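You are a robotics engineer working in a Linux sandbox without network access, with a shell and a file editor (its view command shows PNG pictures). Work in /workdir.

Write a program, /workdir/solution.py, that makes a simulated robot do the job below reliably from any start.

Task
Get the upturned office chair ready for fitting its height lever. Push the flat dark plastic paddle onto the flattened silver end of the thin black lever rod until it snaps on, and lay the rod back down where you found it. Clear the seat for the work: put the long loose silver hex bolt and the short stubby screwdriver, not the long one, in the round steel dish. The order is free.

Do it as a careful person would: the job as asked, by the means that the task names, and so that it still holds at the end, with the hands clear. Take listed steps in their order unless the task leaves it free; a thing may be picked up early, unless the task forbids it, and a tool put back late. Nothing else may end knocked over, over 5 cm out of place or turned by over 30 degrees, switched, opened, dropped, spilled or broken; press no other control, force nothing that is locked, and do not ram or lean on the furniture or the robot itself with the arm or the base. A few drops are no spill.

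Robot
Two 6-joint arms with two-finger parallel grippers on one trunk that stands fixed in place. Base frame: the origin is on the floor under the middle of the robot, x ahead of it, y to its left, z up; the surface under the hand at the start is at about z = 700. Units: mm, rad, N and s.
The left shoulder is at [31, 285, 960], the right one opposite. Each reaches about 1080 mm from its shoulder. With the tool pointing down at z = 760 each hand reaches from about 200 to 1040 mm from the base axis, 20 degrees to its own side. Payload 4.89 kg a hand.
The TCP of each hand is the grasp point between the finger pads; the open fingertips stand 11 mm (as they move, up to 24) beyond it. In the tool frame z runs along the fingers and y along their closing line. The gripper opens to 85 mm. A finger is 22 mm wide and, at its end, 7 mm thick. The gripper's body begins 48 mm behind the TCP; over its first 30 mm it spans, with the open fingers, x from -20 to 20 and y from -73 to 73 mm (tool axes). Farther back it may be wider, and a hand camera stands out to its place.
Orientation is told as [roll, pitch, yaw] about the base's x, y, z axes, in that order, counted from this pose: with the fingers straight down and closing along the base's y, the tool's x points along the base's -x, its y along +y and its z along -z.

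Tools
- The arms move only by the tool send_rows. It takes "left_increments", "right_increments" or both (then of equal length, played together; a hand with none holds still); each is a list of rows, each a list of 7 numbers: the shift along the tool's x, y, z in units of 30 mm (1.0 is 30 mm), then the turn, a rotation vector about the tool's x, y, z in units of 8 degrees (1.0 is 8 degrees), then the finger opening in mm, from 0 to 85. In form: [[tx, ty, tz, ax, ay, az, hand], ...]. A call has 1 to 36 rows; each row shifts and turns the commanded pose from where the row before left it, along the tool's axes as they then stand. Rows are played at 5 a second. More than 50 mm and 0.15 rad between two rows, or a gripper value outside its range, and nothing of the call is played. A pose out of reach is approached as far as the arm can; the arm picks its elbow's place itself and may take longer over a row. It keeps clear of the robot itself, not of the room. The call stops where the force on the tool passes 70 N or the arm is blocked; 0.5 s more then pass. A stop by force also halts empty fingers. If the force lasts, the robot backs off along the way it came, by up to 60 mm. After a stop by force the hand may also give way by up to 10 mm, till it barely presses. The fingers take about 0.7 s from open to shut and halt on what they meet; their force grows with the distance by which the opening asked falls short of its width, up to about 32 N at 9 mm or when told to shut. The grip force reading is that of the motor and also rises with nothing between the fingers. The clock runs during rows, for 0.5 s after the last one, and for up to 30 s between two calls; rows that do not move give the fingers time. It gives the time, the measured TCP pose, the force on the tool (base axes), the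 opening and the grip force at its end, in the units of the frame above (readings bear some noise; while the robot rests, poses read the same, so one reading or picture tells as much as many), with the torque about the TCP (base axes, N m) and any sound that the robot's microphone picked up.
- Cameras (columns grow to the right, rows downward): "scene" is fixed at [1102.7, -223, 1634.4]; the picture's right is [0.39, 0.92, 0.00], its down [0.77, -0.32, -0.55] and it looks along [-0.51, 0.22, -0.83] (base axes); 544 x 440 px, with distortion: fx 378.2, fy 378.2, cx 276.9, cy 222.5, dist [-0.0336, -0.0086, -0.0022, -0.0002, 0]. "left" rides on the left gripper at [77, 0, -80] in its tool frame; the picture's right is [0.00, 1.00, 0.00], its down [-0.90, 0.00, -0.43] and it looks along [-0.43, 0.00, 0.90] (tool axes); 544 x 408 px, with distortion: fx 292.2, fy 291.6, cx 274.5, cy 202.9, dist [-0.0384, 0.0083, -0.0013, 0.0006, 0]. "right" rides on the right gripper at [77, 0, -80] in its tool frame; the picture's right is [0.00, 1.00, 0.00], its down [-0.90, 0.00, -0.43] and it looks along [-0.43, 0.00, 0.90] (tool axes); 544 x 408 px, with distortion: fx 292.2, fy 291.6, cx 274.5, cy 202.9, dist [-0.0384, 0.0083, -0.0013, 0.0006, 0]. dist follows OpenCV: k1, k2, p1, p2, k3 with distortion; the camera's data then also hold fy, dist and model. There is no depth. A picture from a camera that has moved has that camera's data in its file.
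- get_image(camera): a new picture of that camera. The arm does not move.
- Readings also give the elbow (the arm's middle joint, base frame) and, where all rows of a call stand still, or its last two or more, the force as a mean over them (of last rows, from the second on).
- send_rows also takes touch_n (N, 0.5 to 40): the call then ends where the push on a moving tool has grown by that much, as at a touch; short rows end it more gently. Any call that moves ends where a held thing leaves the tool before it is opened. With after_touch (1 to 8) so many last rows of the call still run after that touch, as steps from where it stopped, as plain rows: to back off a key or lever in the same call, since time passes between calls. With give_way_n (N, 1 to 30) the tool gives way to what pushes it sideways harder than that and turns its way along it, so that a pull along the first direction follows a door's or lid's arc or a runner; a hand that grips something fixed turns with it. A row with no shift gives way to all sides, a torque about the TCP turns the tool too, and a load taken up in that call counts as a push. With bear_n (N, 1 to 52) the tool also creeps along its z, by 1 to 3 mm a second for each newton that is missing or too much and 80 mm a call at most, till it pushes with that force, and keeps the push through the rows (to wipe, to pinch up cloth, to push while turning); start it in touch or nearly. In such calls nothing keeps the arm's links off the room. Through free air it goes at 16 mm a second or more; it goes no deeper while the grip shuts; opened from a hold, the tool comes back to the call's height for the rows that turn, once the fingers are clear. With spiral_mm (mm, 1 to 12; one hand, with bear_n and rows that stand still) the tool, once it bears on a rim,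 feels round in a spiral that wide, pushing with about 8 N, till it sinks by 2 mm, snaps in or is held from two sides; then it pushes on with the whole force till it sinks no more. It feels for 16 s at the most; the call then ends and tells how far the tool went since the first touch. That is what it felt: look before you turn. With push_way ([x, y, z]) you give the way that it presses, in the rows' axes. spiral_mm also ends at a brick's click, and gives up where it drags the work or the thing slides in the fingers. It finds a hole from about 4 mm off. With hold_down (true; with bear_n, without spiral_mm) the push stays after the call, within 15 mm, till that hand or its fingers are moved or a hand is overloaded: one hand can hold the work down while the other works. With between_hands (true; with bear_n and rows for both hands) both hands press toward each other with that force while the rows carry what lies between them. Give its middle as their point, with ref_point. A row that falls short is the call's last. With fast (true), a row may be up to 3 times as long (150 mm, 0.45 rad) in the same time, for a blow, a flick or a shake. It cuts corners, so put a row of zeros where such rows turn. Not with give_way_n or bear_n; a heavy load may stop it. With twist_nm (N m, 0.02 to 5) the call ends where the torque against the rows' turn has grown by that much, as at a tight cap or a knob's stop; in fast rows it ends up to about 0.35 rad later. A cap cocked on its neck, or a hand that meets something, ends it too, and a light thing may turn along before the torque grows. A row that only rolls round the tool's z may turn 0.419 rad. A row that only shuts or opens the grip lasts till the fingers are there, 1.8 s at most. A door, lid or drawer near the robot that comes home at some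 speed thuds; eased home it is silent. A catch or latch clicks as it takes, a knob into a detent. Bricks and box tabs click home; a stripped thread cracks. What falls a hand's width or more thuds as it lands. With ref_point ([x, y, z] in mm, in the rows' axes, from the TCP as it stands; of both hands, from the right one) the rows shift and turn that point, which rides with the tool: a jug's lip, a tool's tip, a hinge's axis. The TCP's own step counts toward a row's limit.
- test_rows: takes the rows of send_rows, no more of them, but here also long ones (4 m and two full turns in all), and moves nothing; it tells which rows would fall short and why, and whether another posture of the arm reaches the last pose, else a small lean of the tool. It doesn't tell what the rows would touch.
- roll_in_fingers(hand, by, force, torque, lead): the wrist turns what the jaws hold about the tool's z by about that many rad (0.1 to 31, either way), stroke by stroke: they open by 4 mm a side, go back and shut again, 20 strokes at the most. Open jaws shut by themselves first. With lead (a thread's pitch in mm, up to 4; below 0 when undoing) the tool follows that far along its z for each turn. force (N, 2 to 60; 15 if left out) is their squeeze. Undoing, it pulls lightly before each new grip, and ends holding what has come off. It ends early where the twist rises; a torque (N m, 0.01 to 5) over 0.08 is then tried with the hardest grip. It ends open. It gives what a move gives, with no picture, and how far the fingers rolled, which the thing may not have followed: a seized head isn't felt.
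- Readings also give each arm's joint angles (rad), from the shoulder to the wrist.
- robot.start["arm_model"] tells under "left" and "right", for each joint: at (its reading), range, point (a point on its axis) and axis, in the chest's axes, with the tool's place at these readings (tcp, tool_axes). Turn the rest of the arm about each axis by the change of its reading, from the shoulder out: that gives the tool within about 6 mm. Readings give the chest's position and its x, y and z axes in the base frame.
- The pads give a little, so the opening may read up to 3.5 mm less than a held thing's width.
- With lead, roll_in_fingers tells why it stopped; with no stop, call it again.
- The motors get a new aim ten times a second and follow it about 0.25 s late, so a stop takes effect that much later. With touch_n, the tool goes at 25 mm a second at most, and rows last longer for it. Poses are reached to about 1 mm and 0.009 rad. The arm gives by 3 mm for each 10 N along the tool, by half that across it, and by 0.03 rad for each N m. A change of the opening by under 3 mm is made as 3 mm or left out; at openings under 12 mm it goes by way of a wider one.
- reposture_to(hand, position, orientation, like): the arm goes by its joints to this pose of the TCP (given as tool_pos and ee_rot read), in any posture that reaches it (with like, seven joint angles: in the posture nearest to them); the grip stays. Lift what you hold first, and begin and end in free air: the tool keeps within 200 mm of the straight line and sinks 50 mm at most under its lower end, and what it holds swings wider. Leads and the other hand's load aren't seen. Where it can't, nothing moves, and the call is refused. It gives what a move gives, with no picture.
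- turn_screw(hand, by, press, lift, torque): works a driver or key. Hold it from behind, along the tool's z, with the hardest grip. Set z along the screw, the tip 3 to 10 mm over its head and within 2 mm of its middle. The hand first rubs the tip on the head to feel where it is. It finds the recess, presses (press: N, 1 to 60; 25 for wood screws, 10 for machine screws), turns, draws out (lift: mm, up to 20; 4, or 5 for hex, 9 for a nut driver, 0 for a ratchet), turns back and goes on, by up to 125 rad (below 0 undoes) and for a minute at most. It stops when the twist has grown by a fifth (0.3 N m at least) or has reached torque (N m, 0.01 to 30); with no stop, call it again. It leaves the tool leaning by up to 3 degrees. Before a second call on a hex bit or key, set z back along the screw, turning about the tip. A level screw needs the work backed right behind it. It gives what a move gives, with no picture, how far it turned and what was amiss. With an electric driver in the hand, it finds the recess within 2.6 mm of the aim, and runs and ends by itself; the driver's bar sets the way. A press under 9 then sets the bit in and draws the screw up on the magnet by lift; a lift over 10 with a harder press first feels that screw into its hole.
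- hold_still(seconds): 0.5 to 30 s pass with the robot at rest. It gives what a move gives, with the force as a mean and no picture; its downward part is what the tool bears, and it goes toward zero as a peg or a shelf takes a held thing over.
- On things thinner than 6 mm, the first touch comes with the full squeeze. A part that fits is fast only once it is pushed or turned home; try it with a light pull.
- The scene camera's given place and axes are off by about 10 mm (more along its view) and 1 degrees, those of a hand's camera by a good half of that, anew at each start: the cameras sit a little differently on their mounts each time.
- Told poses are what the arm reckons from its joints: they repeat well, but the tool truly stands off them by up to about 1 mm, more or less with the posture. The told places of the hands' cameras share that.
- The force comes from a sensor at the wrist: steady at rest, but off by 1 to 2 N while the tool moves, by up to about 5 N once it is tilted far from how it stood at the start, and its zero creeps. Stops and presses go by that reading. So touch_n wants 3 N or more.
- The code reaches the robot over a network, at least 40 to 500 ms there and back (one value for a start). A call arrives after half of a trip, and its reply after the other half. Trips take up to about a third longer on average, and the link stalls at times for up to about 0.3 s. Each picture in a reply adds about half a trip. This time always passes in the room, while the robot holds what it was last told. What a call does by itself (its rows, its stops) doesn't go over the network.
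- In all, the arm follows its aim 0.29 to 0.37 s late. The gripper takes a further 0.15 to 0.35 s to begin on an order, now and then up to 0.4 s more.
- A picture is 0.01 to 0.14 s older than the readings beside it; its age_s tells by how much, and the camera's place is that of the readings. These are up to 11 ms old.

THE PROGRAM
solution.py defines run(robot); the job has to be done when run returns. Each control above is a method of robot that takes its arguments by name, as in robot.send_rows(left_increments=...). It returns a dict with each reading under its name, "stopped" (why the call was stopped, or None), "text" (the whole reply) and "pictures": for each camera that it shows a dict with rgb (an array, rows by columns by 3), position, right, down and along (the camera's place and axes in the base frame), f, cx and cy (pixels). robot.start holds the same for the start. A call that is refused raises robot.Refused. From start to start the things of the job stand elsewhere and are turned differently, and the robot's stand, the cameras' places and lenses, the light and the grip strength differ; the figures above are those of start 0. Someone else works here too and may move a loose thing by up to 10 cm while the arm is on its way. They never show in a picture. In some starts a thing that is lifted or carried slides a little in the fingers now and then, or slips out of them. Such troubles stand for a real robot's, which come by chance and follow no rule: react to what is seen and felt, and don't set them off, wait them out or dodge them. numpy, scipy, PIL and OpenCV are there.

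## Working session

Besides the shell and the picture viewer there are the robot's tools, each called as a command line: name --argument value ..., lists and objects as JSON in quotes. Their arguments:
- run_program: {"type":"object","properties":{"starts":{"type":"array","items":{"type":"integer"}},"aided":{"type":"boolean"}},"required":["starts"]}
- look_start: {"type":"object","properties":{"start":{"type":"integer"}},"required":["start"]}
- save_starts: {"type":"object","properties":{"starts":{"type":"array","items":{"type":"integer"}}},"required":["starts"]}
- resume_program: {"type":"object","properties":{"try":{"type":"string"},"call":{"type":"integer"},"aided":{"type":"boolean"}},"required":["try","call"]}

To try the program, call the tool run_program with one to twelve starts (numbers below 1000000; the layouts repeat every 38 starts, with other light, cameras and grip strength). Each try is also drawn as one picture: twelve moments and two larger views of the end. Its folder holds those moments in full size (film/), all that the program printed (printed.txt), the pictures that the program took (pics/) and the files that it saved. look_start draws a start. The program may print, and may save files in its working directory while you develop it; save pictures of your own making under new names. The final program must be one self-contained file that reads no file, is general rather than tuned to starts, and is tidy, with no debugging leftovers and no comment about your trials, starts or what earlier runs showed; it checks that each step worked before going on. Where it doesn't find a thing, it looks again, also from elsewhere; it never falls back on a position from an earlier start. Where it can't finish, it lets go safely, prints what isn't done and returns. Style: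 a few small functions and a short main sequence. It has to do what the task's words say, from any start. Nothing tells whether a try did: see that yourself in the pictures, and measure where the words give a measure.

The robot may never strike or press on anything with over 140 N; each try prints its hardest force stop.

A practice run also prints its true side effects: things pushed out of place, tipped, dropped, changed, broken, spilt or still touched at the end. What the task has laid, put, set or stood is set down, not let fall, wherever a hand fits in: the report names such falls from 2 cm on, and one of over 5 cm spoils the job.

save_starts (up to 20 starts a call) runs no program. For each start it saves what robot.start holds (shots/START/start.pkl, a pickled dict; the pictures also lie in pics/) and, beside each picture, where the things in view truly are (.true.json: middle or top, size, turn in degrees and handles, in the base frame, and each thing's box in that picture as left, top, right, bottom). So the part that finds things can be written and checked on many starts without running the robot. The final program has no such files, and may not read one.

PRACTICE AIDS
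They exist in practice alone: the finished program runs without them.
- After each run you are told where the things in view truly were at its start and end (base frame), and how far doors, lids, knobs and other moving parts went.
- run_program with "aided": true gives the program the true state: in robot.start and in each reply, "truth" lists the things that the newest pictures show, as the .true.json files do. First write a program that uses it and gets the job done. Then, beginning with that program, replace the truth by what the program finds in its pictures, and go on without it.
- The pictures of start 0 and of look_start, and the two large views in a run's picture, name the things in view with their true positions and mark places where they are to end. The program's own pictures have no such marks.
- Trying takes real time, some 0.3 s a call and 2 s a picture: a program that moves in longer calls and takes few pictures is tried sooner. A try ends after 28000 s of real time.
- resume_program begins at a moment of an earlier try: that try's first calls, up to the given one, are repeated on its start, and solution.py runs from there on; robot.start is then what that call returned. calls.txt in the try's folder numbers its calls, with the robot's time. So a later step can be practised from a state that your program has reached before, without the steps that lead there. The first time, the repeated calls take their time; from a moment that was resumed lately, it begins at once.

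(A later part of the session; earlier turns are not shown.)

run_program --starts '[227,228,229,230,231,232,233,234,235,236,237,238]'

```text
start 227: the program ran to its end; ended at 311 s after 140 calls; force stops 0; side effects: none; picture: runs/058_start227/film.png
truly, at the start (base frame, mm): height lever rod middle [586.0, -124.0, 708.0], turned -90.0 degrees; hex bolt middle [1004.0, 154.0, 779.0], turned 83.0 degrees; steel parts dish middle [712.0, 286.0, 721.0], turned -150.0 degrees; stubby screwdriver middle [984.0, 77.0, 786.0], turned 5.0 degrees; lever paddle middle [641.0, -300.0, 707.0], turned -90.0 degrees; sponge middle [795.0, -410.0, 716.0]; castor middle [893.0, 190.0, 1229.0], turned -90.0 degrees; third castor wheel middle [893.0, 187.0, 1245.0], turned to -0.0 degrees (shut 0.0, open 360.0)
truly, at the end (base frame, mm): height lever rod middle [587.0, -125.0, 708.0], turned -90.0 degrees; hex bolt middle [730.0, 298.0, 723.0], turned 163.0 degrees; steel parts dish middle [712.0, 286.0, 721.0], turned -150.0 degrees; stubby screwdriver middle [706.0, 268.0, 730.0], turned 136.0 degrees
truly, parts that move: third castor wheel turns from 0 (shut) to 360 (open) degrees: -0 at the start, -0 to -0 on the way, -0 at the end; tool drawer slides from 0 (shut) to 330 (open) mm: 0 at the start, 0 to 0 on the way, 0 at the end; worn castor wheel turns from 0 (shut) to 360 (open) degrees: -0 at the start, -0 to -0 on the way, -0 at the end; tilt tension knob turns from 0 (shut) to 2160 (open) degrees: 720 at the start, 720 to 720 on the way, 720 at the end; gas lift socket turns from 0 (shut) to 12 (open) degrees: -0 at the start, -0 to -0 on the way, -0 at the end; gas lift column slides from 0 (shut) to 100 (open) mm: 69.2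 at the start, 69.2 to 69.4 on the way, 69.4 at the end; lever keeper screw turns from 0 (shut) to 1080 (open) degrees: 0 at the start, 0 to 0 on the way, 0 at the end; keeper tab washer turns from 0 (shut) to 180 (open) degrees: -0 at the start, -0 to -0 on the way, -0 at the end
Done.

start 228: the program ran to its end; ended at 331 s after 154 calls; force stops 0; side effects: none; picture: runs/058_start228/film.png
truly, at the start (base frame, mm): height lever rod middle [386.0, -124.0, 708.0], turned -90.0 degrees; hex bolt middle [845.0, 163.0, 779.0], turned 5.0 degrees; steel parts dish middle [470.0, 249.0, 721.0], turned 42.0 degrees; stubby screwdriver middle [976.0, -78.0, 786.0], turned -105.0 degrees; castor middle [693.0, 190.0, 1229.0], turned -90.0 degrees; third castor wheel middle [693.0, 187.0, 1245.0], turned to -0.0 degrees (shut 0.0, open 360.0); sponge middle [595.0, -410.0, 716.0]; cross-head screwdriver middle [853.0, -294.0, 711.0], turned -22.0 degrees; near left plate screw middle [857.0, 196.0, 767.0], turned -75.0 degrees; tool drawer middle [467.0, 64.0, 591.0], slid to 0.0 (shut 0.0, open 330.0); tilt tension knob middle [935.0, 197.0, 864.0], turned to 720.0 degrees (shut 0.0, open 2160.0); lever paddle middle [441.0, -300.0, 707.0], turned -90.0 degrees; lever keeper screw middle [916.0, 86.0, 792.0], turned to 0.0 degrees (shut 0.0, open 1080.0); gas lift socket middle [950.0, 143.0, 849.0], turned to -0.0 degrees (shut 0.0, open 12.0); keeper tab washer middle [919.0, 89.0, 789.0], turned to -0.0 degrees (shut 0.0, open 180.0); gas lift column middle [958.0, 115.0, 1090.0], slid to 69.2 (shut 0.0, open 100.0)
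truly, at the end (base frame, mm): height lever rod middle [395.0, -122.0, 709.0], turned -90.0 degrees; hex bolt middle [501.0, 232.0, 723.0], turned 44.0 degrees; steel parts dish middle [470.0, 249.0, 721.0], turned 42.0 degrees; stubby screwdriver middle [475.0, 248.0, 730.0], turned 0.0 degrees; castor middle [693.0, 190.0, 1229.0], turned -90.0 degrees; third castor wheel middle [693.0, 187.0, 1245.0], turned to -0.0 degrees (shut 0.0, open 360.0)
truly, parts that move: third castor wheel turns from 0 (shut) to 360 (open) degrees: -0 at the start, -0 to -0 on the way, -0 at the end; tool drawer slides from 0 (shut) to 330 (open) mm: 0 at the start, 0 to 0 on the way, 0 at the end; tilt tension knob turns from 0 (shut) to 2160 (open) degrees: 720 at the start, 720 to 720 on the way, 720 at the end; lever keeper screw turns from 0 (shut) to 1080 (open) degrees: 0 at the start, 0 to 0 on the way, 0 at the end; gas lift socket turns from 0 (shut) to 12 (open) degrees: -0 at the start, -0 to -0 on the way, -0 at the end; keeper tab washer turns from 0 (shut) to 180 (open) degrees: -0 at the start, -0 to -0 on the way, -0 at the end; gas lift column slides from 0 (shut) to 100 (open) mm: 69.2 at the start, 69.2 to 69.4 on the way, 69.4 at the end; worn castor wheel turns from 0 (shut) to 360 (open) degrees: -0 at the start, -0 to -0 on the way, -0 at the end
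Done.

start 229: the program ran to its end; ended at 351 s after 162 calls; force stops 0; side effects: none; picture: runs/058_start229/film.png
truly, at the start (base frame, mm): height lever rod middle [586.0, -124.0, 708.0], turned -90.0 degrees; hex bolt middle [973.0, 184.0, 779.0], turned 13.0 degrees; steel parts dish middle [617.0, 241.0, 721.0], turned -94.0 degrees; stubby screwdriver middle [970.0, 88.0, 786.0], turned 153.0 degrees; lever paddle middle [641.0, -300.0, 707.0], turned -90.0 degrees; sponge middle [795.0, -410.0, 716.0]; castor middle [893.0, 190.0, 1229.0], turned -90.0 degrees; third castor wheel middle [893.0, 187.0, 1245.0], turned to -0.0 degrees (shut 0.0, open 360.0); worn castor middle [991.0, -124.0, 1229.0], turned -90.0 degrees; worn castor wheel middle [991.0, -127.0, 1245.0], turned to -0.0 degrees (shut 0.0, open 360.0); cross-head screwdriver middle [1053.0, -294.0, 711.0], turned -22.0 degrees; tool drawer middle [667.0, 64.0, 591.0], slid to 0.0 (shut 0.0, open 330.0)
truly, at the end (base frame, mm): height lever rod middle [587.0, -124.0, 708.0], turned -90.0 degrees; hex bolt middle [637.0, 246.0, 719.0], turned -44.0 degrees; steel parts dish middle [617.0, 241.0, 721.0], turned -94.0 degrees; stubby screwdriver middle [600.0, 235.0, 730.0], turned 105.0 degrees
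truly, parts that move: third castor wheel turns from 0 (shut) to 360 (open) degrees: -0 at the start, -0 to -0 on the way, -0 at the end; worn castor wheel turns from 0 (shut) to 360 (open) degrees: -0 at the start, -0 to -0 on the way, -0 at the end; tool drawer slides from 0 (shut) to 330 (open) mm: 0 at the start, 0 to 0 on the way, 0 at the end; tilt tension knob turns from 0 (shut) to 2160 (open) degrees: 720 at the start, 720 to 720 on the way, 720 at the end; gas lift socket turns from 0 (shut) to 12 (open) degrees: -0 at the start, -0 to -0 on the way, -0 at the end; gas lift column slides from 0 (shut) to 100 (open) mm: 69.2 at the start, 69.2 to 69.4 on the way, 69.4 at the end; lever keeper screw turns from 0 (shut) to 1080 (open) degrees: 0 at the start, 0 to 0 on the way, 0 at the end; keeper tab washer turns from 0 (shut) to 180 (open) degrees: -0 at the start, -0 to -0 on the way, -0 at the end
Trouble: the left hand was stopped in row 16 (left hand): the held thing left the tool; the commanded pose is now the measured one.
Done.

start 230: the program ran to its end; ended at 306 s after 140 calls; force stops 0; side effects: none; picture: runs/058_start230/film.png
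truly, at the start (base frame, mm): height lever rod middle [486.0, -74.0, 708.0], turned -90.0 degrees; hex bolt middle [984.0, 353.0, 779.0], turned -50.0 degrees; steel parts dish middle [472.0, 306.0, 721.0], turned -81.0 degrees; stubby screwdriver middle [946.0, 112.0, 786.0], turned 147.0 degrees; castor middle [793.0, 240.0, 1229.0], turned -90.0 degrees; third castor wheel middle [793.0, 237.0, 1245.0], turned to -0.0 degrees (shut 0.0, open 360.0); lever paddle middle [541.0, -250.0, 707.0], turned -90.0 degrees; worn castor middle [891.0, -74.0, 1229.0], turned -90.0 degrees; worn castor wheel middle [891.0, -77.0, 1245.0], turned to -0.0 degrees (shut 0.0, open 360.0); sponge middle [695.0, -360.0, 716.0]
truly, at the end (base frame, mm): height lever rod middle [486.0, -73.0, 708.0], turned -90.0 degrees; hex bolt middle [493.0, 308.0, 723.0], turned -121.0 degrees; steel parts dish middle [472.0, 306.0, 721.0], turned -81.0 degrees; stubby screwdriver middle [455.0, 298.0, 730.0], turned -90.0 degrees
truly, parts that move: third castor wheel turns from 0 (shut) to 360 (open) degrees: -0 at the start, -0 to -0 on the way, -0 at the end; worn castor wheel turns from 0 (shut) to 360 (open) degrees: -0 at the start, -0 to -0 on the way, 0 at the end; tool drawer slides from 0 (shut) to 330 (open) mm: 0 at the start, 0 to 0 on the way, 0 at the end; tilt tension knob turns from 0 (shut) to 2160 (open) degrees: 720 at the start, 720 to 720 on the way, 720 at the end; gas lift socket turns from 0 (shut) to 12 (open) degrees: -0 at the start, -0 to -0 on the way, -0 at the end; gas lift column slides from 0 (shut) to 100 (open) mm: 69.2 at the start, 69.2 to 69.4 on the way, 69.4 at the end; keeper tab washer turns from 0 (shut) to 180 (open) degrees: -0 at the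 start, -0 to -0 on the way, -0 at the end; lever keeper screw turns from 0 (shut) to 1080 (open) degrees: 0 at the start, 0 to 0 on the way, 0 at the end
Done.

start 231: the program ran to its end; ended at 342 s after 143 calls; force stops 0; side effects: none; picture: runs/058_start231/film.png
truly, at the start (base frame, mm): height lever rod middle [536.0, -24.0, 708.0], turned -90.0 degrees; hex bolt middle [880.0, 380.0, 779.0], turned -39.0 degrees; steel parts dish middle [619.0, 180.0, 721.0], turned -49.0 degrees; stubby screwdriver middle [1011.0, 167.0, 786.0], turned 38.0 degrees; castor middle [843.0, 290.0, 1229.0], turned -90.0 degrees; third castor wheel middle [843.0, 287.0, 1245.0], turned to -0.0 degrees (shut 0.0, open 360.0); lever paddle middle [591.0, -200.0, 707.0], turned -90.0 degrees; sponge middle [745.0, -310.0, 716.0]
truly, at the end (base frame, mm): height lever rod middle [537.0, -24.0, 708.0], turned -90.0 degrees; hex bolt middle [632.0, 193.0, 723.0], turned -16.0 degrees; steel parts dish middle [619.0, 180.0, 721.0], turned -49.0 degrees; stubby screwdriver middle [616.0, 162.0, 730.0], turned 138.0 degrees
truly, parts that move: third castor wheel turns from 0 (shut) to 360 (open) degrees: -0 at the start, -0 to -0 on the way, -0 at the end; tool drawer slides from 0 (shut) to 330 (open) mm: 0 at the start, 0 to 0 on the way, 0 at the end; worn castor wheel turns from 0 (shut) to 360 (open) degrees: -0 at the start, -0 to -0 on the way, -0 at the end; lever keeper screw turns from 0 (shut) to 1080 (open) degrees: 0 at the start, 0 to 0 on the way, 0 at the end; keeper tab washer turns from 0 (shut) to 180 (open) degrees: -0 at the start, -0 to -0 on the way, -0 at the end; tilt tension knob turns from 0 (shut) to 2160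 (open) degrees: 720 at the start, 720 to 720 on the way, 720 at the end; gas lift socket turns from 0 (shut) to 12 (open) degrees: -0 at the start, -0 to -0 on the way, -0 at the end; gas lift column slides from 0 (shut) to 100 (open) mm: 69.2 at the start, 69.2 to 69.4 on the way, 69.4 at the end
Done.

start 232: the program ran to its end; ended at 322 s after 138 calls; force stops 0; side effects: none; picture: runs/058_start232/film.png
truly, at the start (base frame, mm): height lever rod middle [536.0, -74.0, 708.0], turned -90.0 degrees; hex bolt middle [946.0, 194.0, 779.0], turned 105.0 degrees; steel parts dish middle [527.0, 179.0, 721.0], turned 2.0 degrees; stubby screwdriver middle [964.0, 61.0, 786.0], turned -165.0 degrees; lever paddle middle [591.0, -250.0, 707.0], turned -90.0 degrees; sponge middle [745.0, -360.0, 716.0]; castor middle [843.0, 240.0, 1229.0], turned -90.0 degrees; third castor wheel middle [843.0, 237.0, 1245.0], turned to -0.0 degrees (shut 0.0, open 360.0); cross-head screwdriver middle [1003.0, -244.0, 711.0], turned -22.0 degrees; worn castor middle [941.0, -74.0, 1229.0], turned -90.0 degrees; worn castor wheel middle [941.0, -77.0, 1245.0], turned to -0.0 degrees (shut 0.0, open 360.0)
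truly, at the end (base frame, mm): height lever rod middle [537.0, -74.0, 708.0], turned -90.0 degrees; hex bolt middle [545.0, 170.0, 723.0], turned 103.0 degrees; steel parts dish middle [527.0, 179.0, 721.0], turned 2.0 degrees; stubby screwdriver middle [516.0, 172.0, 730.0], turned -60.0 degrees
truly, parts that move: third castor wheel turns from 0 (shut) to 360 (open) degrees: -0 at the start, -0 to -0 on the way, -0 at the end; worn castor wheel turns from 0 (shut) to 360 (open) degrees: -0 at the start, -0 to -0 on the way, -0 at the end; tool drawer slides from 0 (shut) to 330 (open) mm: 0 at the start, 0 to 0 on the way, 0 at the end; tilt tension knob turns from 0 (shut) to 2160 (open) degrees: 720 at the start, 720 to 720 on the way, 720 at the end; gas lift socket turns from 0 (shut) to 12 (open) degrees: -0 at the start, -0 to -0 on the way, -0 at the end; lever keeper screw turns from 0 (shut) to 1080 (open) degrees: 0 at the start, 0 to 0 on the way, 0 at the end; keeper tab washer turns from 0 (shut) to 180 (open) degrees: -0 at the start, -0 to -0 on the way, -0 at the end; fourth castor wheel turns from 0 (shut) to 360 (open) degrees: -0 at the start, -0 to -0 on the way, -0 at the end
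Done.

start 233: the program ran to its end; ended at 442 s after 188 calls; force stops 0; side effects: none; picture: runs/058_start233/film.png
truly, at the start (base frame, mm): height lever rod middle [486.0, -24.0, 708.0], turned -90.0 degrees; hex bolt middle [937.0, 251.0, 779.0], turned -28.0 degrees; steel parts dish middle [547.0, 376.0, 721.0], turned -56.0 degrees; stubby screwdriver middle [1046.0, 31.0, 786.0], turned -102.0 degrees; lever paddle middle [541.0, -200.0, 707.0], turned -90.0 degrees; castor middle [793.0, 290.0, 1229.0], turned -90.0 degrees; third castor wheel middle [793.0, 287.0, 1245.0], turned to -0.0 degrees (shut 0.0, open 360.0); sponge middle [695.0, -310.0, 716.0]; worn castor middle [891.0, -24.0, 1229.0], turned -90.0 degrees; worn castor wheel middle [891.0, -27.0, 1245.0], turned to -0.0 degrees (shut 0.0, open 360.0); cross-head screwdriver middle [953.0, -194.0, 711.0], turned -22.0 degrees
truly, at the end (base frame, mm): height lever rod middle [487.0, -25.0, 708.0], turned -90.0 degrees; hex bolt middle [567.0, 374.0, 723.0], turned 44.0 degrees; steel parts dish middle [547.0, 376.0, 721.0], turned -56.0 degrees; stubby screwdriver middle [538.0, 388.0, 730.0], turned -135.0 degrees; castor middle [793.0, 290.0, 1229.0], turned -90.0 degrees
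truly, parts that move: third castor wheel turns from 0 (shut) to 360 (open) degrees: -0 at the start, -0 to -0 on the way, -0 at the end; worn castor wheel turns from 0 (shut) to 360 (open) degrees: -0 at the start, -0 to -0 on the way, 0 at the end; tool drawer slides from 0 (shut) to 330 (open) mm: 0 at the start, 0 to 0 on the way, 0 at the end; parts drawer slides from 0 (shut) to 330 (open) mm: 0 at the start, 0 to 0 on the way, 0 at the end; tilt tension knob turns from 0 (shut) to 2160 (open) degrees: 720 at the start, 720 to 720 on the way, 720 at the end; gas lift socket turns from 0 (shut) to 12 (open) degrees: -0 at the start, -0 to -0 on the way, -0 at the end; gas lift column slides from 0 (shut) to 100 (open) mm: 69.2 at the start, 69.2 to 69.4 on the way, 69.4 at the end; keeper tab washer turns from 0 (shut) to 180 (open) degrees: -0 at the start, -0 to -0 on the way, -0 at the end
Trouble: the left hand was stopped in row 6 (left hand): the held thing left the tool; the commanded pose is now the measured one.
Trouble: the left hand was stopped in row 6 (left hand): the held thing left the tool; the commanded pose is now the measured one.
Done.

start 234: the program ran to its end; ended at 509 s after 262 calls; force stops 0; side effects: none; picture: runs/058_start234/film.png
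truly, at the start (base frame, mm): height lever rod middle [336.0, -174.0, 708.0], turned -90.0 degrees; hex bolt middle [752.0, 168.0, 779.0], turned 38.0 degrees; steel parts dish middle [361.0, 96.0, 721.0], turned 143.0 degrees; stubby screwdriver middle [961.0, -73.0, 786.0], turned 28.0 degrees; castor middle [642.0, 140.0, 1229.0], turned -90.0 degrees; third castor wheel middle [642.0, 137.0, 1245.0], turned to -0.0 degrees (shut 0.0, open 360.0); worn castor middle [741.0, -174.0, 1229.0], turned -90.0 degrees; worn castor wheel middle [741.0, -177.0, 1245.0], turned to -0.0 degrees (shut 0.0, open 360.0); sponge middle [545.0, -460.0, 716.0]; gas lift column middle [908.0, 65.0, 1090.0], slid to 69.2 (shut 0.0, open 100.0); cross-head screwdriver middle [803.0, -344.0, 711.0], turned -22.0 degrees; five-star base middle [908.0, 65.0, 1168.0], turned to -0.0 degrees (shut 0.0, open 360.0); tilt tension knob middle [885.0, 147.0, 864.0], turned to 720.0 degrees (shut 0.0, open 2160.0); near left plate screw middle [807.0, 146.0, 767.0], turned -75.0 degrees; spray bottle trigger middle [544.0, -816.0, 925.0], turned to -0.0 degrees (shut 0.0, open 20.0); gas lift socket middle [900.0, 93.0, 849.0], turned to -0.0 degrees (shut 0.0, open 12.0)
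truly, at the end (base frame, mm): height lever rod middle [335.0, -175.0, 708.0], turned -90.0 degrees; hex bolt middle [383.0, 108.0, 721.0], turned 71.0 degrees; steel parts dish middle [361.0, 96.0, 721.0], turned 143.0 degrees; stubby screwdriver middle [343.0, 100.0, 730.0], turned -75.0 degrees; castor middle [642.0, 140.0, 1229.0], turned -90.0 degrees; third castor wheel middle [642.0, 137.0, 1245.0], turned to 0.0 degrees (shut 0.0, open 360.0)
truly, parts that move: third castor wheel turns from 0 (shut) to 360 (open) degrees: -0 at the start, -0 to -0 on the way, 0 at the end; worn castor wheel turns from 0 (shut) to 360 (open) degrees: -0 at the start, -0 to -0 on the way, 0 at the end; gas lift column slides from 0 (shut) to 100 (open) mm: 69.2 at the start, 69.2 to 69.4 on the way, 69.4 at the end; five-star base turns from 0 (shut) to 360 (open) degrees: -0 at the start, -0 to -0 on the way, -0 at the end; tilt tension knob turns from 0 (shut) to 2160 (open) degrees: 720 at the start, 720 to 720 on the way, 720 at the end; spray bottle trigger turns from 0 (shut) to 20 (open) degrees: -0 at the start, -0 to -0 on the way, -0 at the end; gas lift socket turns from 0 (shut) to 12 (open) degrees: -0 at the start, -0 to -0 on the way, -0 at the end; spare castor wheel turns from 0 (shut) to 360 (open) degrees: -0 at the start, -0 to -0 on the way, -0 at the end
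Trouble: the bolt does not sit between the fingers.
Trouble: the left hand was stopped in row 5 (left hand): the held thing left the tool; the commanded pose is now the measured one.
Trouble: the left hand was stopped in row 20 (left hand): the held thing left the tool; the commanded pose is now the measured one.
Trouble: the bolt does not sit between the fingers.
Done.

start 235: the program ran to its end; ended at 465 s after 198 calls; force stops 0; side effects: none; picture: runs/058_start235/film.png
truly, at the start (base frame, mm): height lever rod middle [536.0, -24.0, 708.0], turned -90.0 degrees; hex bolt middle [936.0, 385.0, 779.0], turned 109.0 degrees; steel parts dish middle [677.0, 182.0, 721.0], turned 117.0 degrees; stubby screwdriver middle [979.0, 107.0, 786.0], turned 120.0 degrees; lever paddle middle [591.0, -200.0, 707.0], turned -90.0 degrees; castor middle [843.0, 290.0, 1229.0], turned -90.0 degrees; third castor wheel middle [843.0, 287.0, 1245.0], turned to -0.0 degrees (shut 0.0, open 360.0); sponge middle [745.0, -310.0, 716.0]
truly, at the end (base frame, mm): height lever rod middle [535.0, -25.0, 708.0], turned -91.0 degrees; hex bolt middle [694.0, 194.0, 723.0], turned 89.0 degrees; steel parts dish middle [677.0, 182.0, 721.0], turned 117.0 degrees; stubby screwdriver middle [664.0, 174.0, 730.0], turned -60.0 degrees
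truly, parts that move: third castor wheel turns from 0 (shut) to 360 (open) degrees: -0 at the start, -0 to -0 on the way, 0 at the end; tool drawer slides from 0 (shut) to 330 (open) mm: 0 at the start, 0 to 0 on the way, 0 at the end; worn castor wheel turns from 0 (shut) to 360 (open) degrees: -0 at the start, -0 to -0 on the way, 0 at the end; tilt tension knob turns from 0 (shut) to 2160 (open) degrees: 720 at the start, 720 to 720 on the way, 720 at the end; gas lift socket turns from 0 (shut) to 12 (open) degrees: -0 at the start, -0 to -0 on the way, -0 at the end; gas lift column slides from 0 (shut) to 100 (open) mm: 69.2 at the start, 69.2 to 69.4 on the way, 69.4 at the end; lever keeper screw turns from 0 (shut) to 1080 (open) degrees: 0 at the start, 0 to 0 on the way, 0 at the end; keeper tab washer turns from 0 (shut) to 180 (open) degrees: -0 at the start, -0 to -0 on the way, -0 at the end
Trouble: the left hand was stopped in row 8 (left hand): the held thing left the tool; the commanded pose is now the measured one.
Done.

start 236: the program ran to its end; ended at 295 s after 136 calls; force stops 0; side effects: none; picture: runs/058_start236/film.png
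truly, at the start (base frame, mm): height lever rod middle [536.0, -74.0, 708.0], turned -90.0 degrees; hex bolt middle [984.0, 293.0, 779.0], turned -75.0 degrees; steel parts dish middle [643.0, 36.0, 721.0], turned 175.0 degrees; stubby screwdriver middle [1011.0, 150.0, 786.0], turned -51.0 degrees; castor middle [842.0, 240.0, 1229.0], turned -90.0 degrees; third castor wheel middle [842.0, 237.0, 1245.0], turned to -0.0 degrees (shut 0.0, open 360.0); lever paddle middle [591.0, -250.0, 707.0], turned -90.0 degrees
truly, at the end (base frame, mm): height lever rod middle [537.0, -75.0, 708.0], turned -90.0 degrees; hex bolt middle [659.0, 48.0, 723.0], turned -91.0 degrees; steel parts dish middle [643.0, 36.0, 721.0], turned 175.0 degrees; stubby screwdriver middle [629.0, 30.0, 730.0], turned -65.0 degrees
truly, parts that move: third castor wheel turns from 0 (shut) to 360 (open) degrees: -0 at the start, -0 to -0 on the way, -0 at the end; tool drawer slides from 0 (shut) to 330 (open) mm: 0 at the start, 0 to 0 on the way, 0 at the end; worn castor wheel turns from 0 (shut) to 360 (open) degrees: -0 at the start, -0 to -0 on the way, -0 at the end; tilt tension knob turns from 0 (shut) to 2160 (open) degrees: 720 at the start, 720 to 720 on the way, 720 at the end; gas lift socket turns from 0 (shut) to 12 (open) degrees: -0 at the start, -0 to -0 on the way, -0 at the end; lever keeper screw turns from 0 (shut) to 1080 (open) degrees: 0 at the start, 0 to 0 on the way, 0 at the end; gas lift column slides from 0 (shut) to 100 (open) mm: 69.2 at the start, 69.2 to 69.4 on the way, 69.4 at the end; five-star base turns from 0 (shut) to 360 (open) degrees: -0 at the start, -0 to -0 on the way, -0 at the end
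Done.

start 237: the program ran to its end; ended at 368 s after 147 calls; force stops 0; side effects: none; picture: runs/058_start237/film.png
truly, at the start (base frame, mm): height lever rod middle [397.0, -7.0, 708.0], turned -135.0 degrees; hex bolt middle [868.0, -54.0, 779.0], turned -148.0 degrees; steel parts dish middle [792.0, 215.0, 721.0], turned -153.0 degrees; stubby screwdriver middle [968.0, -424.0, 786.0], turned -23.0 degrees; worn castor middle [684.0, -293.0, 1229.0], turned -135.0 degrees; worn castor wheel middle [682.0, -296.0, 1245.0], turned to -0.0 degrees (shut 0.0, open 360.0); cross-head screwdriver middle [608.0, -457.0, 711.0], turned -67.0 degrees; castor middle [836.0, -1.0, 1229.0], turned -135.0 degrees; sponge middle [343.0, -357.0, 716.0]; third castor wheel middle [834.0, -4.0, 1245.0], turned to -0.0 degrees (shut 0.0, open 360.0); near right plate screw middle [858.0, -288.0, 767.0], turned -119.0 degrees; lever paddle middle [312.0, -171.0, 707.0], turned -135.0 degrees; lever keeper screw middle [921.0, -233.0, 792.0], turned to 0.0 degrees (shut 0.0, open 1080.0); gas lift column middle [971.0, -242.0, 1090.0], slid to 69.2 (shut 0.0, open 100.0); keeper tab washer middle [925.0, -233.0, 789.0], turned to -0.0 degrees (shut 0.0, open 180.0)
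truly, at the end (base frame, mm): height lever rod middle [396.0, -9.0, 708.0], turned -135.0 degrees; hex bolt middle [806.0, 207.0, 723.0], turned -166.0 degrees; steel parts dish middle [792.0, 215.0, 721.0], turned -153.0 degrees; stubby screwdriver middle [782.0, 230.0, 730.0], turned 0.0 degrees; worn castor wheel middle [682.0, -296.0, 1245.0], turned to -0.0 degrees (shut 0.0, open 360.0); worn castor middle [684.0, -293.0, 1229.0], turned -135.0 degrees; spray bottle trigger middle [90.0, -608.0, 925.0], turned to -0.0 degrees (shut 0.0, open 20.0)
truly, parts that move: worn castor wheel turns from 0 (shut) to 360 (open) degrees: -0 at the start, -0 to -0 on the way, -0 at the end; third castor wheel turns from 0 (shut) to 360 (open) degrees: -0 at the start, -0 to -0 on the way, -0 at the end; lever keeper screw turns from 0 (shut) to 1080 (open) degrees: 0 at the start, 0 to 0 on the way, 0 at the end; gas lift column slides from 0 (shut) to 100 (open) mm: 69.2 at the start, 69.2 to 69.4 on the way, 69.4 at the end; keeper tab washer turns from 0 (shut) to 180 (open) degrees: -0 at the start, -0 to -0 on the way, -0 at the end; tool drawer slides from 0 (shut) to 330 (open) mm: 0 at the start, 0 to 0 on the way, 0 at the end; spare castor wheel turns from 0 (shut) to 360 (open) degrees: -0 at the start, -0 to -0 on the way, -0 at the end; gas lift socket turns from 0 (shut) to 12 (open) degrees: -0 at the start, -0 to -0 on the way, -0 at the end
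Done.

start 238: the program ran to its end; ended at 319 s after 138 calls; force stops 0; side effects: none; picture: runs/058_start238/film.png
truly, at the start (base frame, mm): height lever rod middle [536.0, -24.0, 708.0], turned -90.0 degrees; hex bolt middle [981.0, 363.0, 779.0], turned -155.0 degrees; steel parts dish middle [677.0, 375.0, 721.0], turned -43.0 degrees; stubby screwdriver middle [990.0, 44.0, 786.0], turned -66.0 degrees; lever paddle middle [591.0, -200.0, 707.0], turned -90.0 degrees; castor middle [843.0, 290.0, 1229.0], turned -90.0 degrees; third castor wheel middle [843.0, 287.0, 1245.0], turned to -0.0 degrees (shut 0.0, open 360.0); sponge middle [745.0, -310.0, 716.0]; worn castor middle [941.0, -24.0, 1229.0], turned -90.0 degrees; worn castor wheel middle [941.0, -27.0, 1245.0], turned to -0.0 degrees (shut 0.0, open 360.0); cross-head screwdriver middle [1003.0, -194.0, 711.0], turned -22.0 degrees
truly, at the end (base frame, mm): height lever rod middle [537.0, -26.0, 708.0], turned -90.0 degrees; hex bolt middle [696.0, 373.0, 723.0], turned -121.0 degrees; steel parts dish middle [677.0, 375.0, 721.0], turned -43.0 degrees; stubby screwdriver middle [662.0, 383.0, 730.0], turned -75.0 degrees
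truly, parts that move: third castor wheel turns from 0 (shut) to 360 (open) degrees: -0 at the start, -0 to -0 on the way, -0 at the end; worn castor wheel turns from 0 (shut) to 360 (open) degrees: -0 at the start, -0 to -0 on the way, -0 at the end; tool drawer slides from 0 (shut) to 330 (open) mm: 0 at the start, 0 to 0 on the way, 0 at the end; tilt tension knob turns from 0 (shut) to 2160 (open) degrees: 720 at the start, 720 to 720 on the way, 720 at the end; gas lift socket turns from 0 (shut) to 12 (open) degrees: -0 at the start, -0 to -0 on the way, -0 at the end; gas lift column slides from 0 (shut) to 100 (open) mm: 69.2 at the start, 69.2 to 69.4 on the way, 69.4 at the end; lever keeper screw turns from 0 (shut) to 1080 (open) degrees: 0 at the start, 0 to 0 on the way, 0 at the end; keeper tab washer turns from 0 (shut) to 180 (open) degrees: -0 at the start, -0 to -0 on the way, -0 at the end
Done.
```

View /workdir/runs/058_start228/film.png

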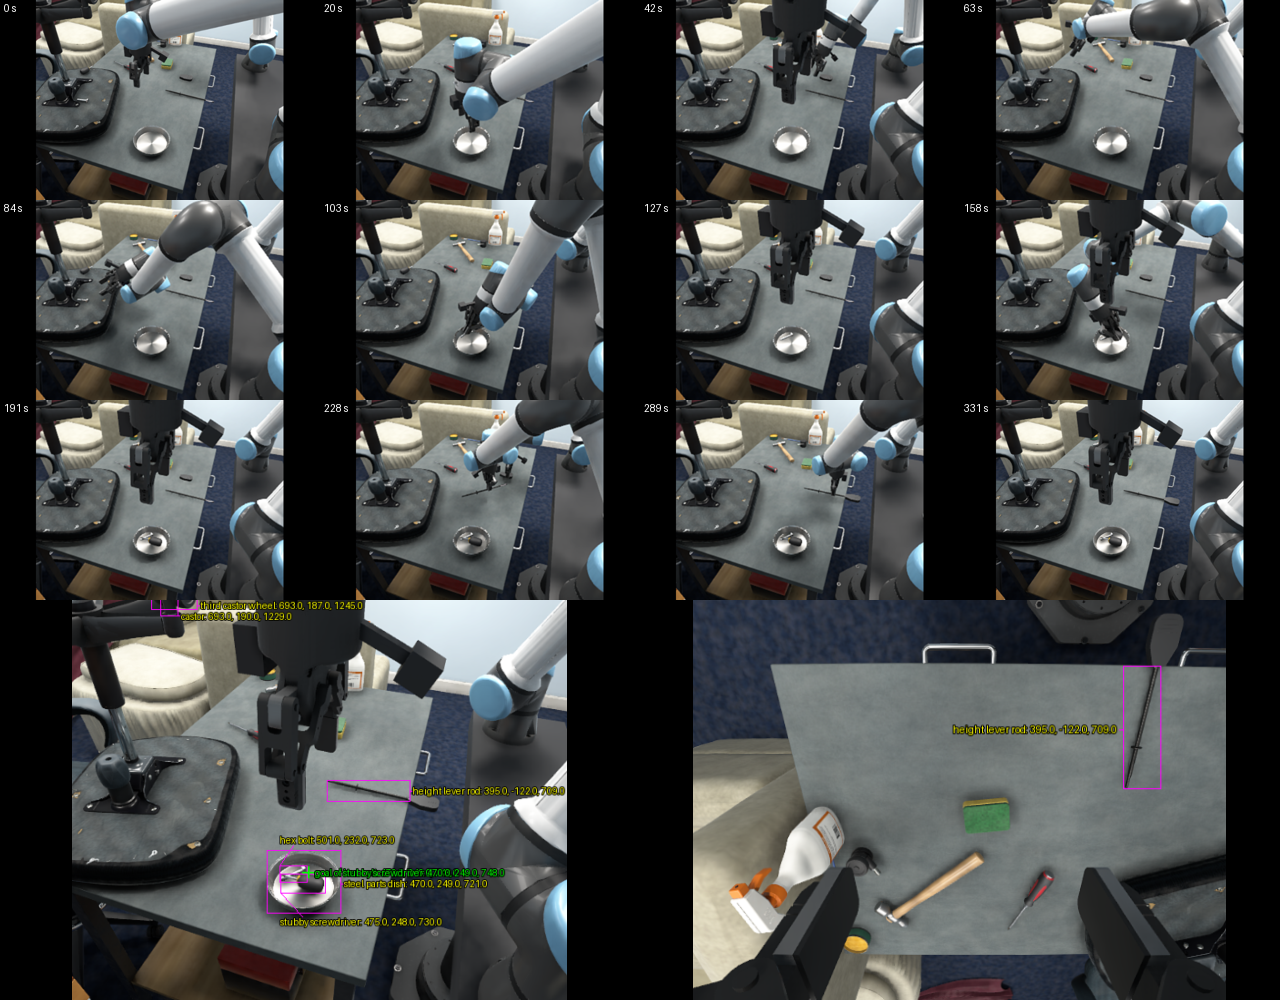

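```bash
cd /workdir && ls runs/058_start228 runs/058_start228/film; ls runs/058_start228/pics | tail -8; grep -ciE 'snap' runs/058_start*/calls.txt; tail -42 runs/058_start228/calls.txt | cut -c1-220
```

```text
runs/058_start228:
calls.txt
film
film.png
pics
printed.txt
solution.py

runs/058_start228/film:
00_0s.png
01_20s.png
02_42s.png
03_63s.png
04_84s.png
05_103s.png
06_127s.png
07_158s.png
08_191s.png
09_228s.png
10_289s.png
11_331s.png
177_left.json
177_left.png
179_left.json
179_left.png
181_left.json
181_left.png
183_left.json
183_left.png
runs/058_start227/calls.txt:0
runs/058_start228/calls.txt:0
runs/058_start229/calls.txt:0
runs/058_start230/calls.txt:0
runs/058_start231/calls.txt:0
runs/058_start232/calls.txt:0
runs/058_start233/calls.txt:0
runs/058_start234/calls.txt:0
runs/058_start235/calls.txt:0
runs/058_start236/calls.txt:0
runs/058_start237/calls.txt:0
runs/058_start238/calls.txt:0
113 265.4 s send_rows
114 266.4 s send_rows
115 267.3 s send_rows
116 268.3 s send_rows
117 269.2 s send_rows
118 270.1 s send_rows
119 271.1 s send_rows
120 272.0 s send_rows
121 273.0 s send_rows
122 273.9 s send_rows
123 274.8 s send_rows
124 275.8 s send_rows
125 276.7 s send_rows
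126 278.3 s send_rows
127 280.8 s send_rows
128 282.8 s send_rows
129 286.3 s send_rows
130 288.9 s send_rows
131 290.0 s send_rows
132 293.1 s send_rows
133 294.0 s send_rows
134 295.7 s send_rows
135 298.3 s send_rows
136 300.6 s send_rows
137 302.7 s send_rows
138 302.7 s get_image
139 305.5 s send_rows
140 305.5 s get_image
141 309.6 s send_rows
142 309.6 s get_image
143 311.3 s send_rows
144 311.4 s get_image
145 313.2 s send_rows
146 313.3 s get_image
147 315.5 s send_rows
148 315.6 s get_image
149 317.2 s send_rows
150 317.2 s get_image
151 320.7 s send_rows
152 320.8 s get_image
153 330.0 s send_rows
154 331.2 s send_rows
```

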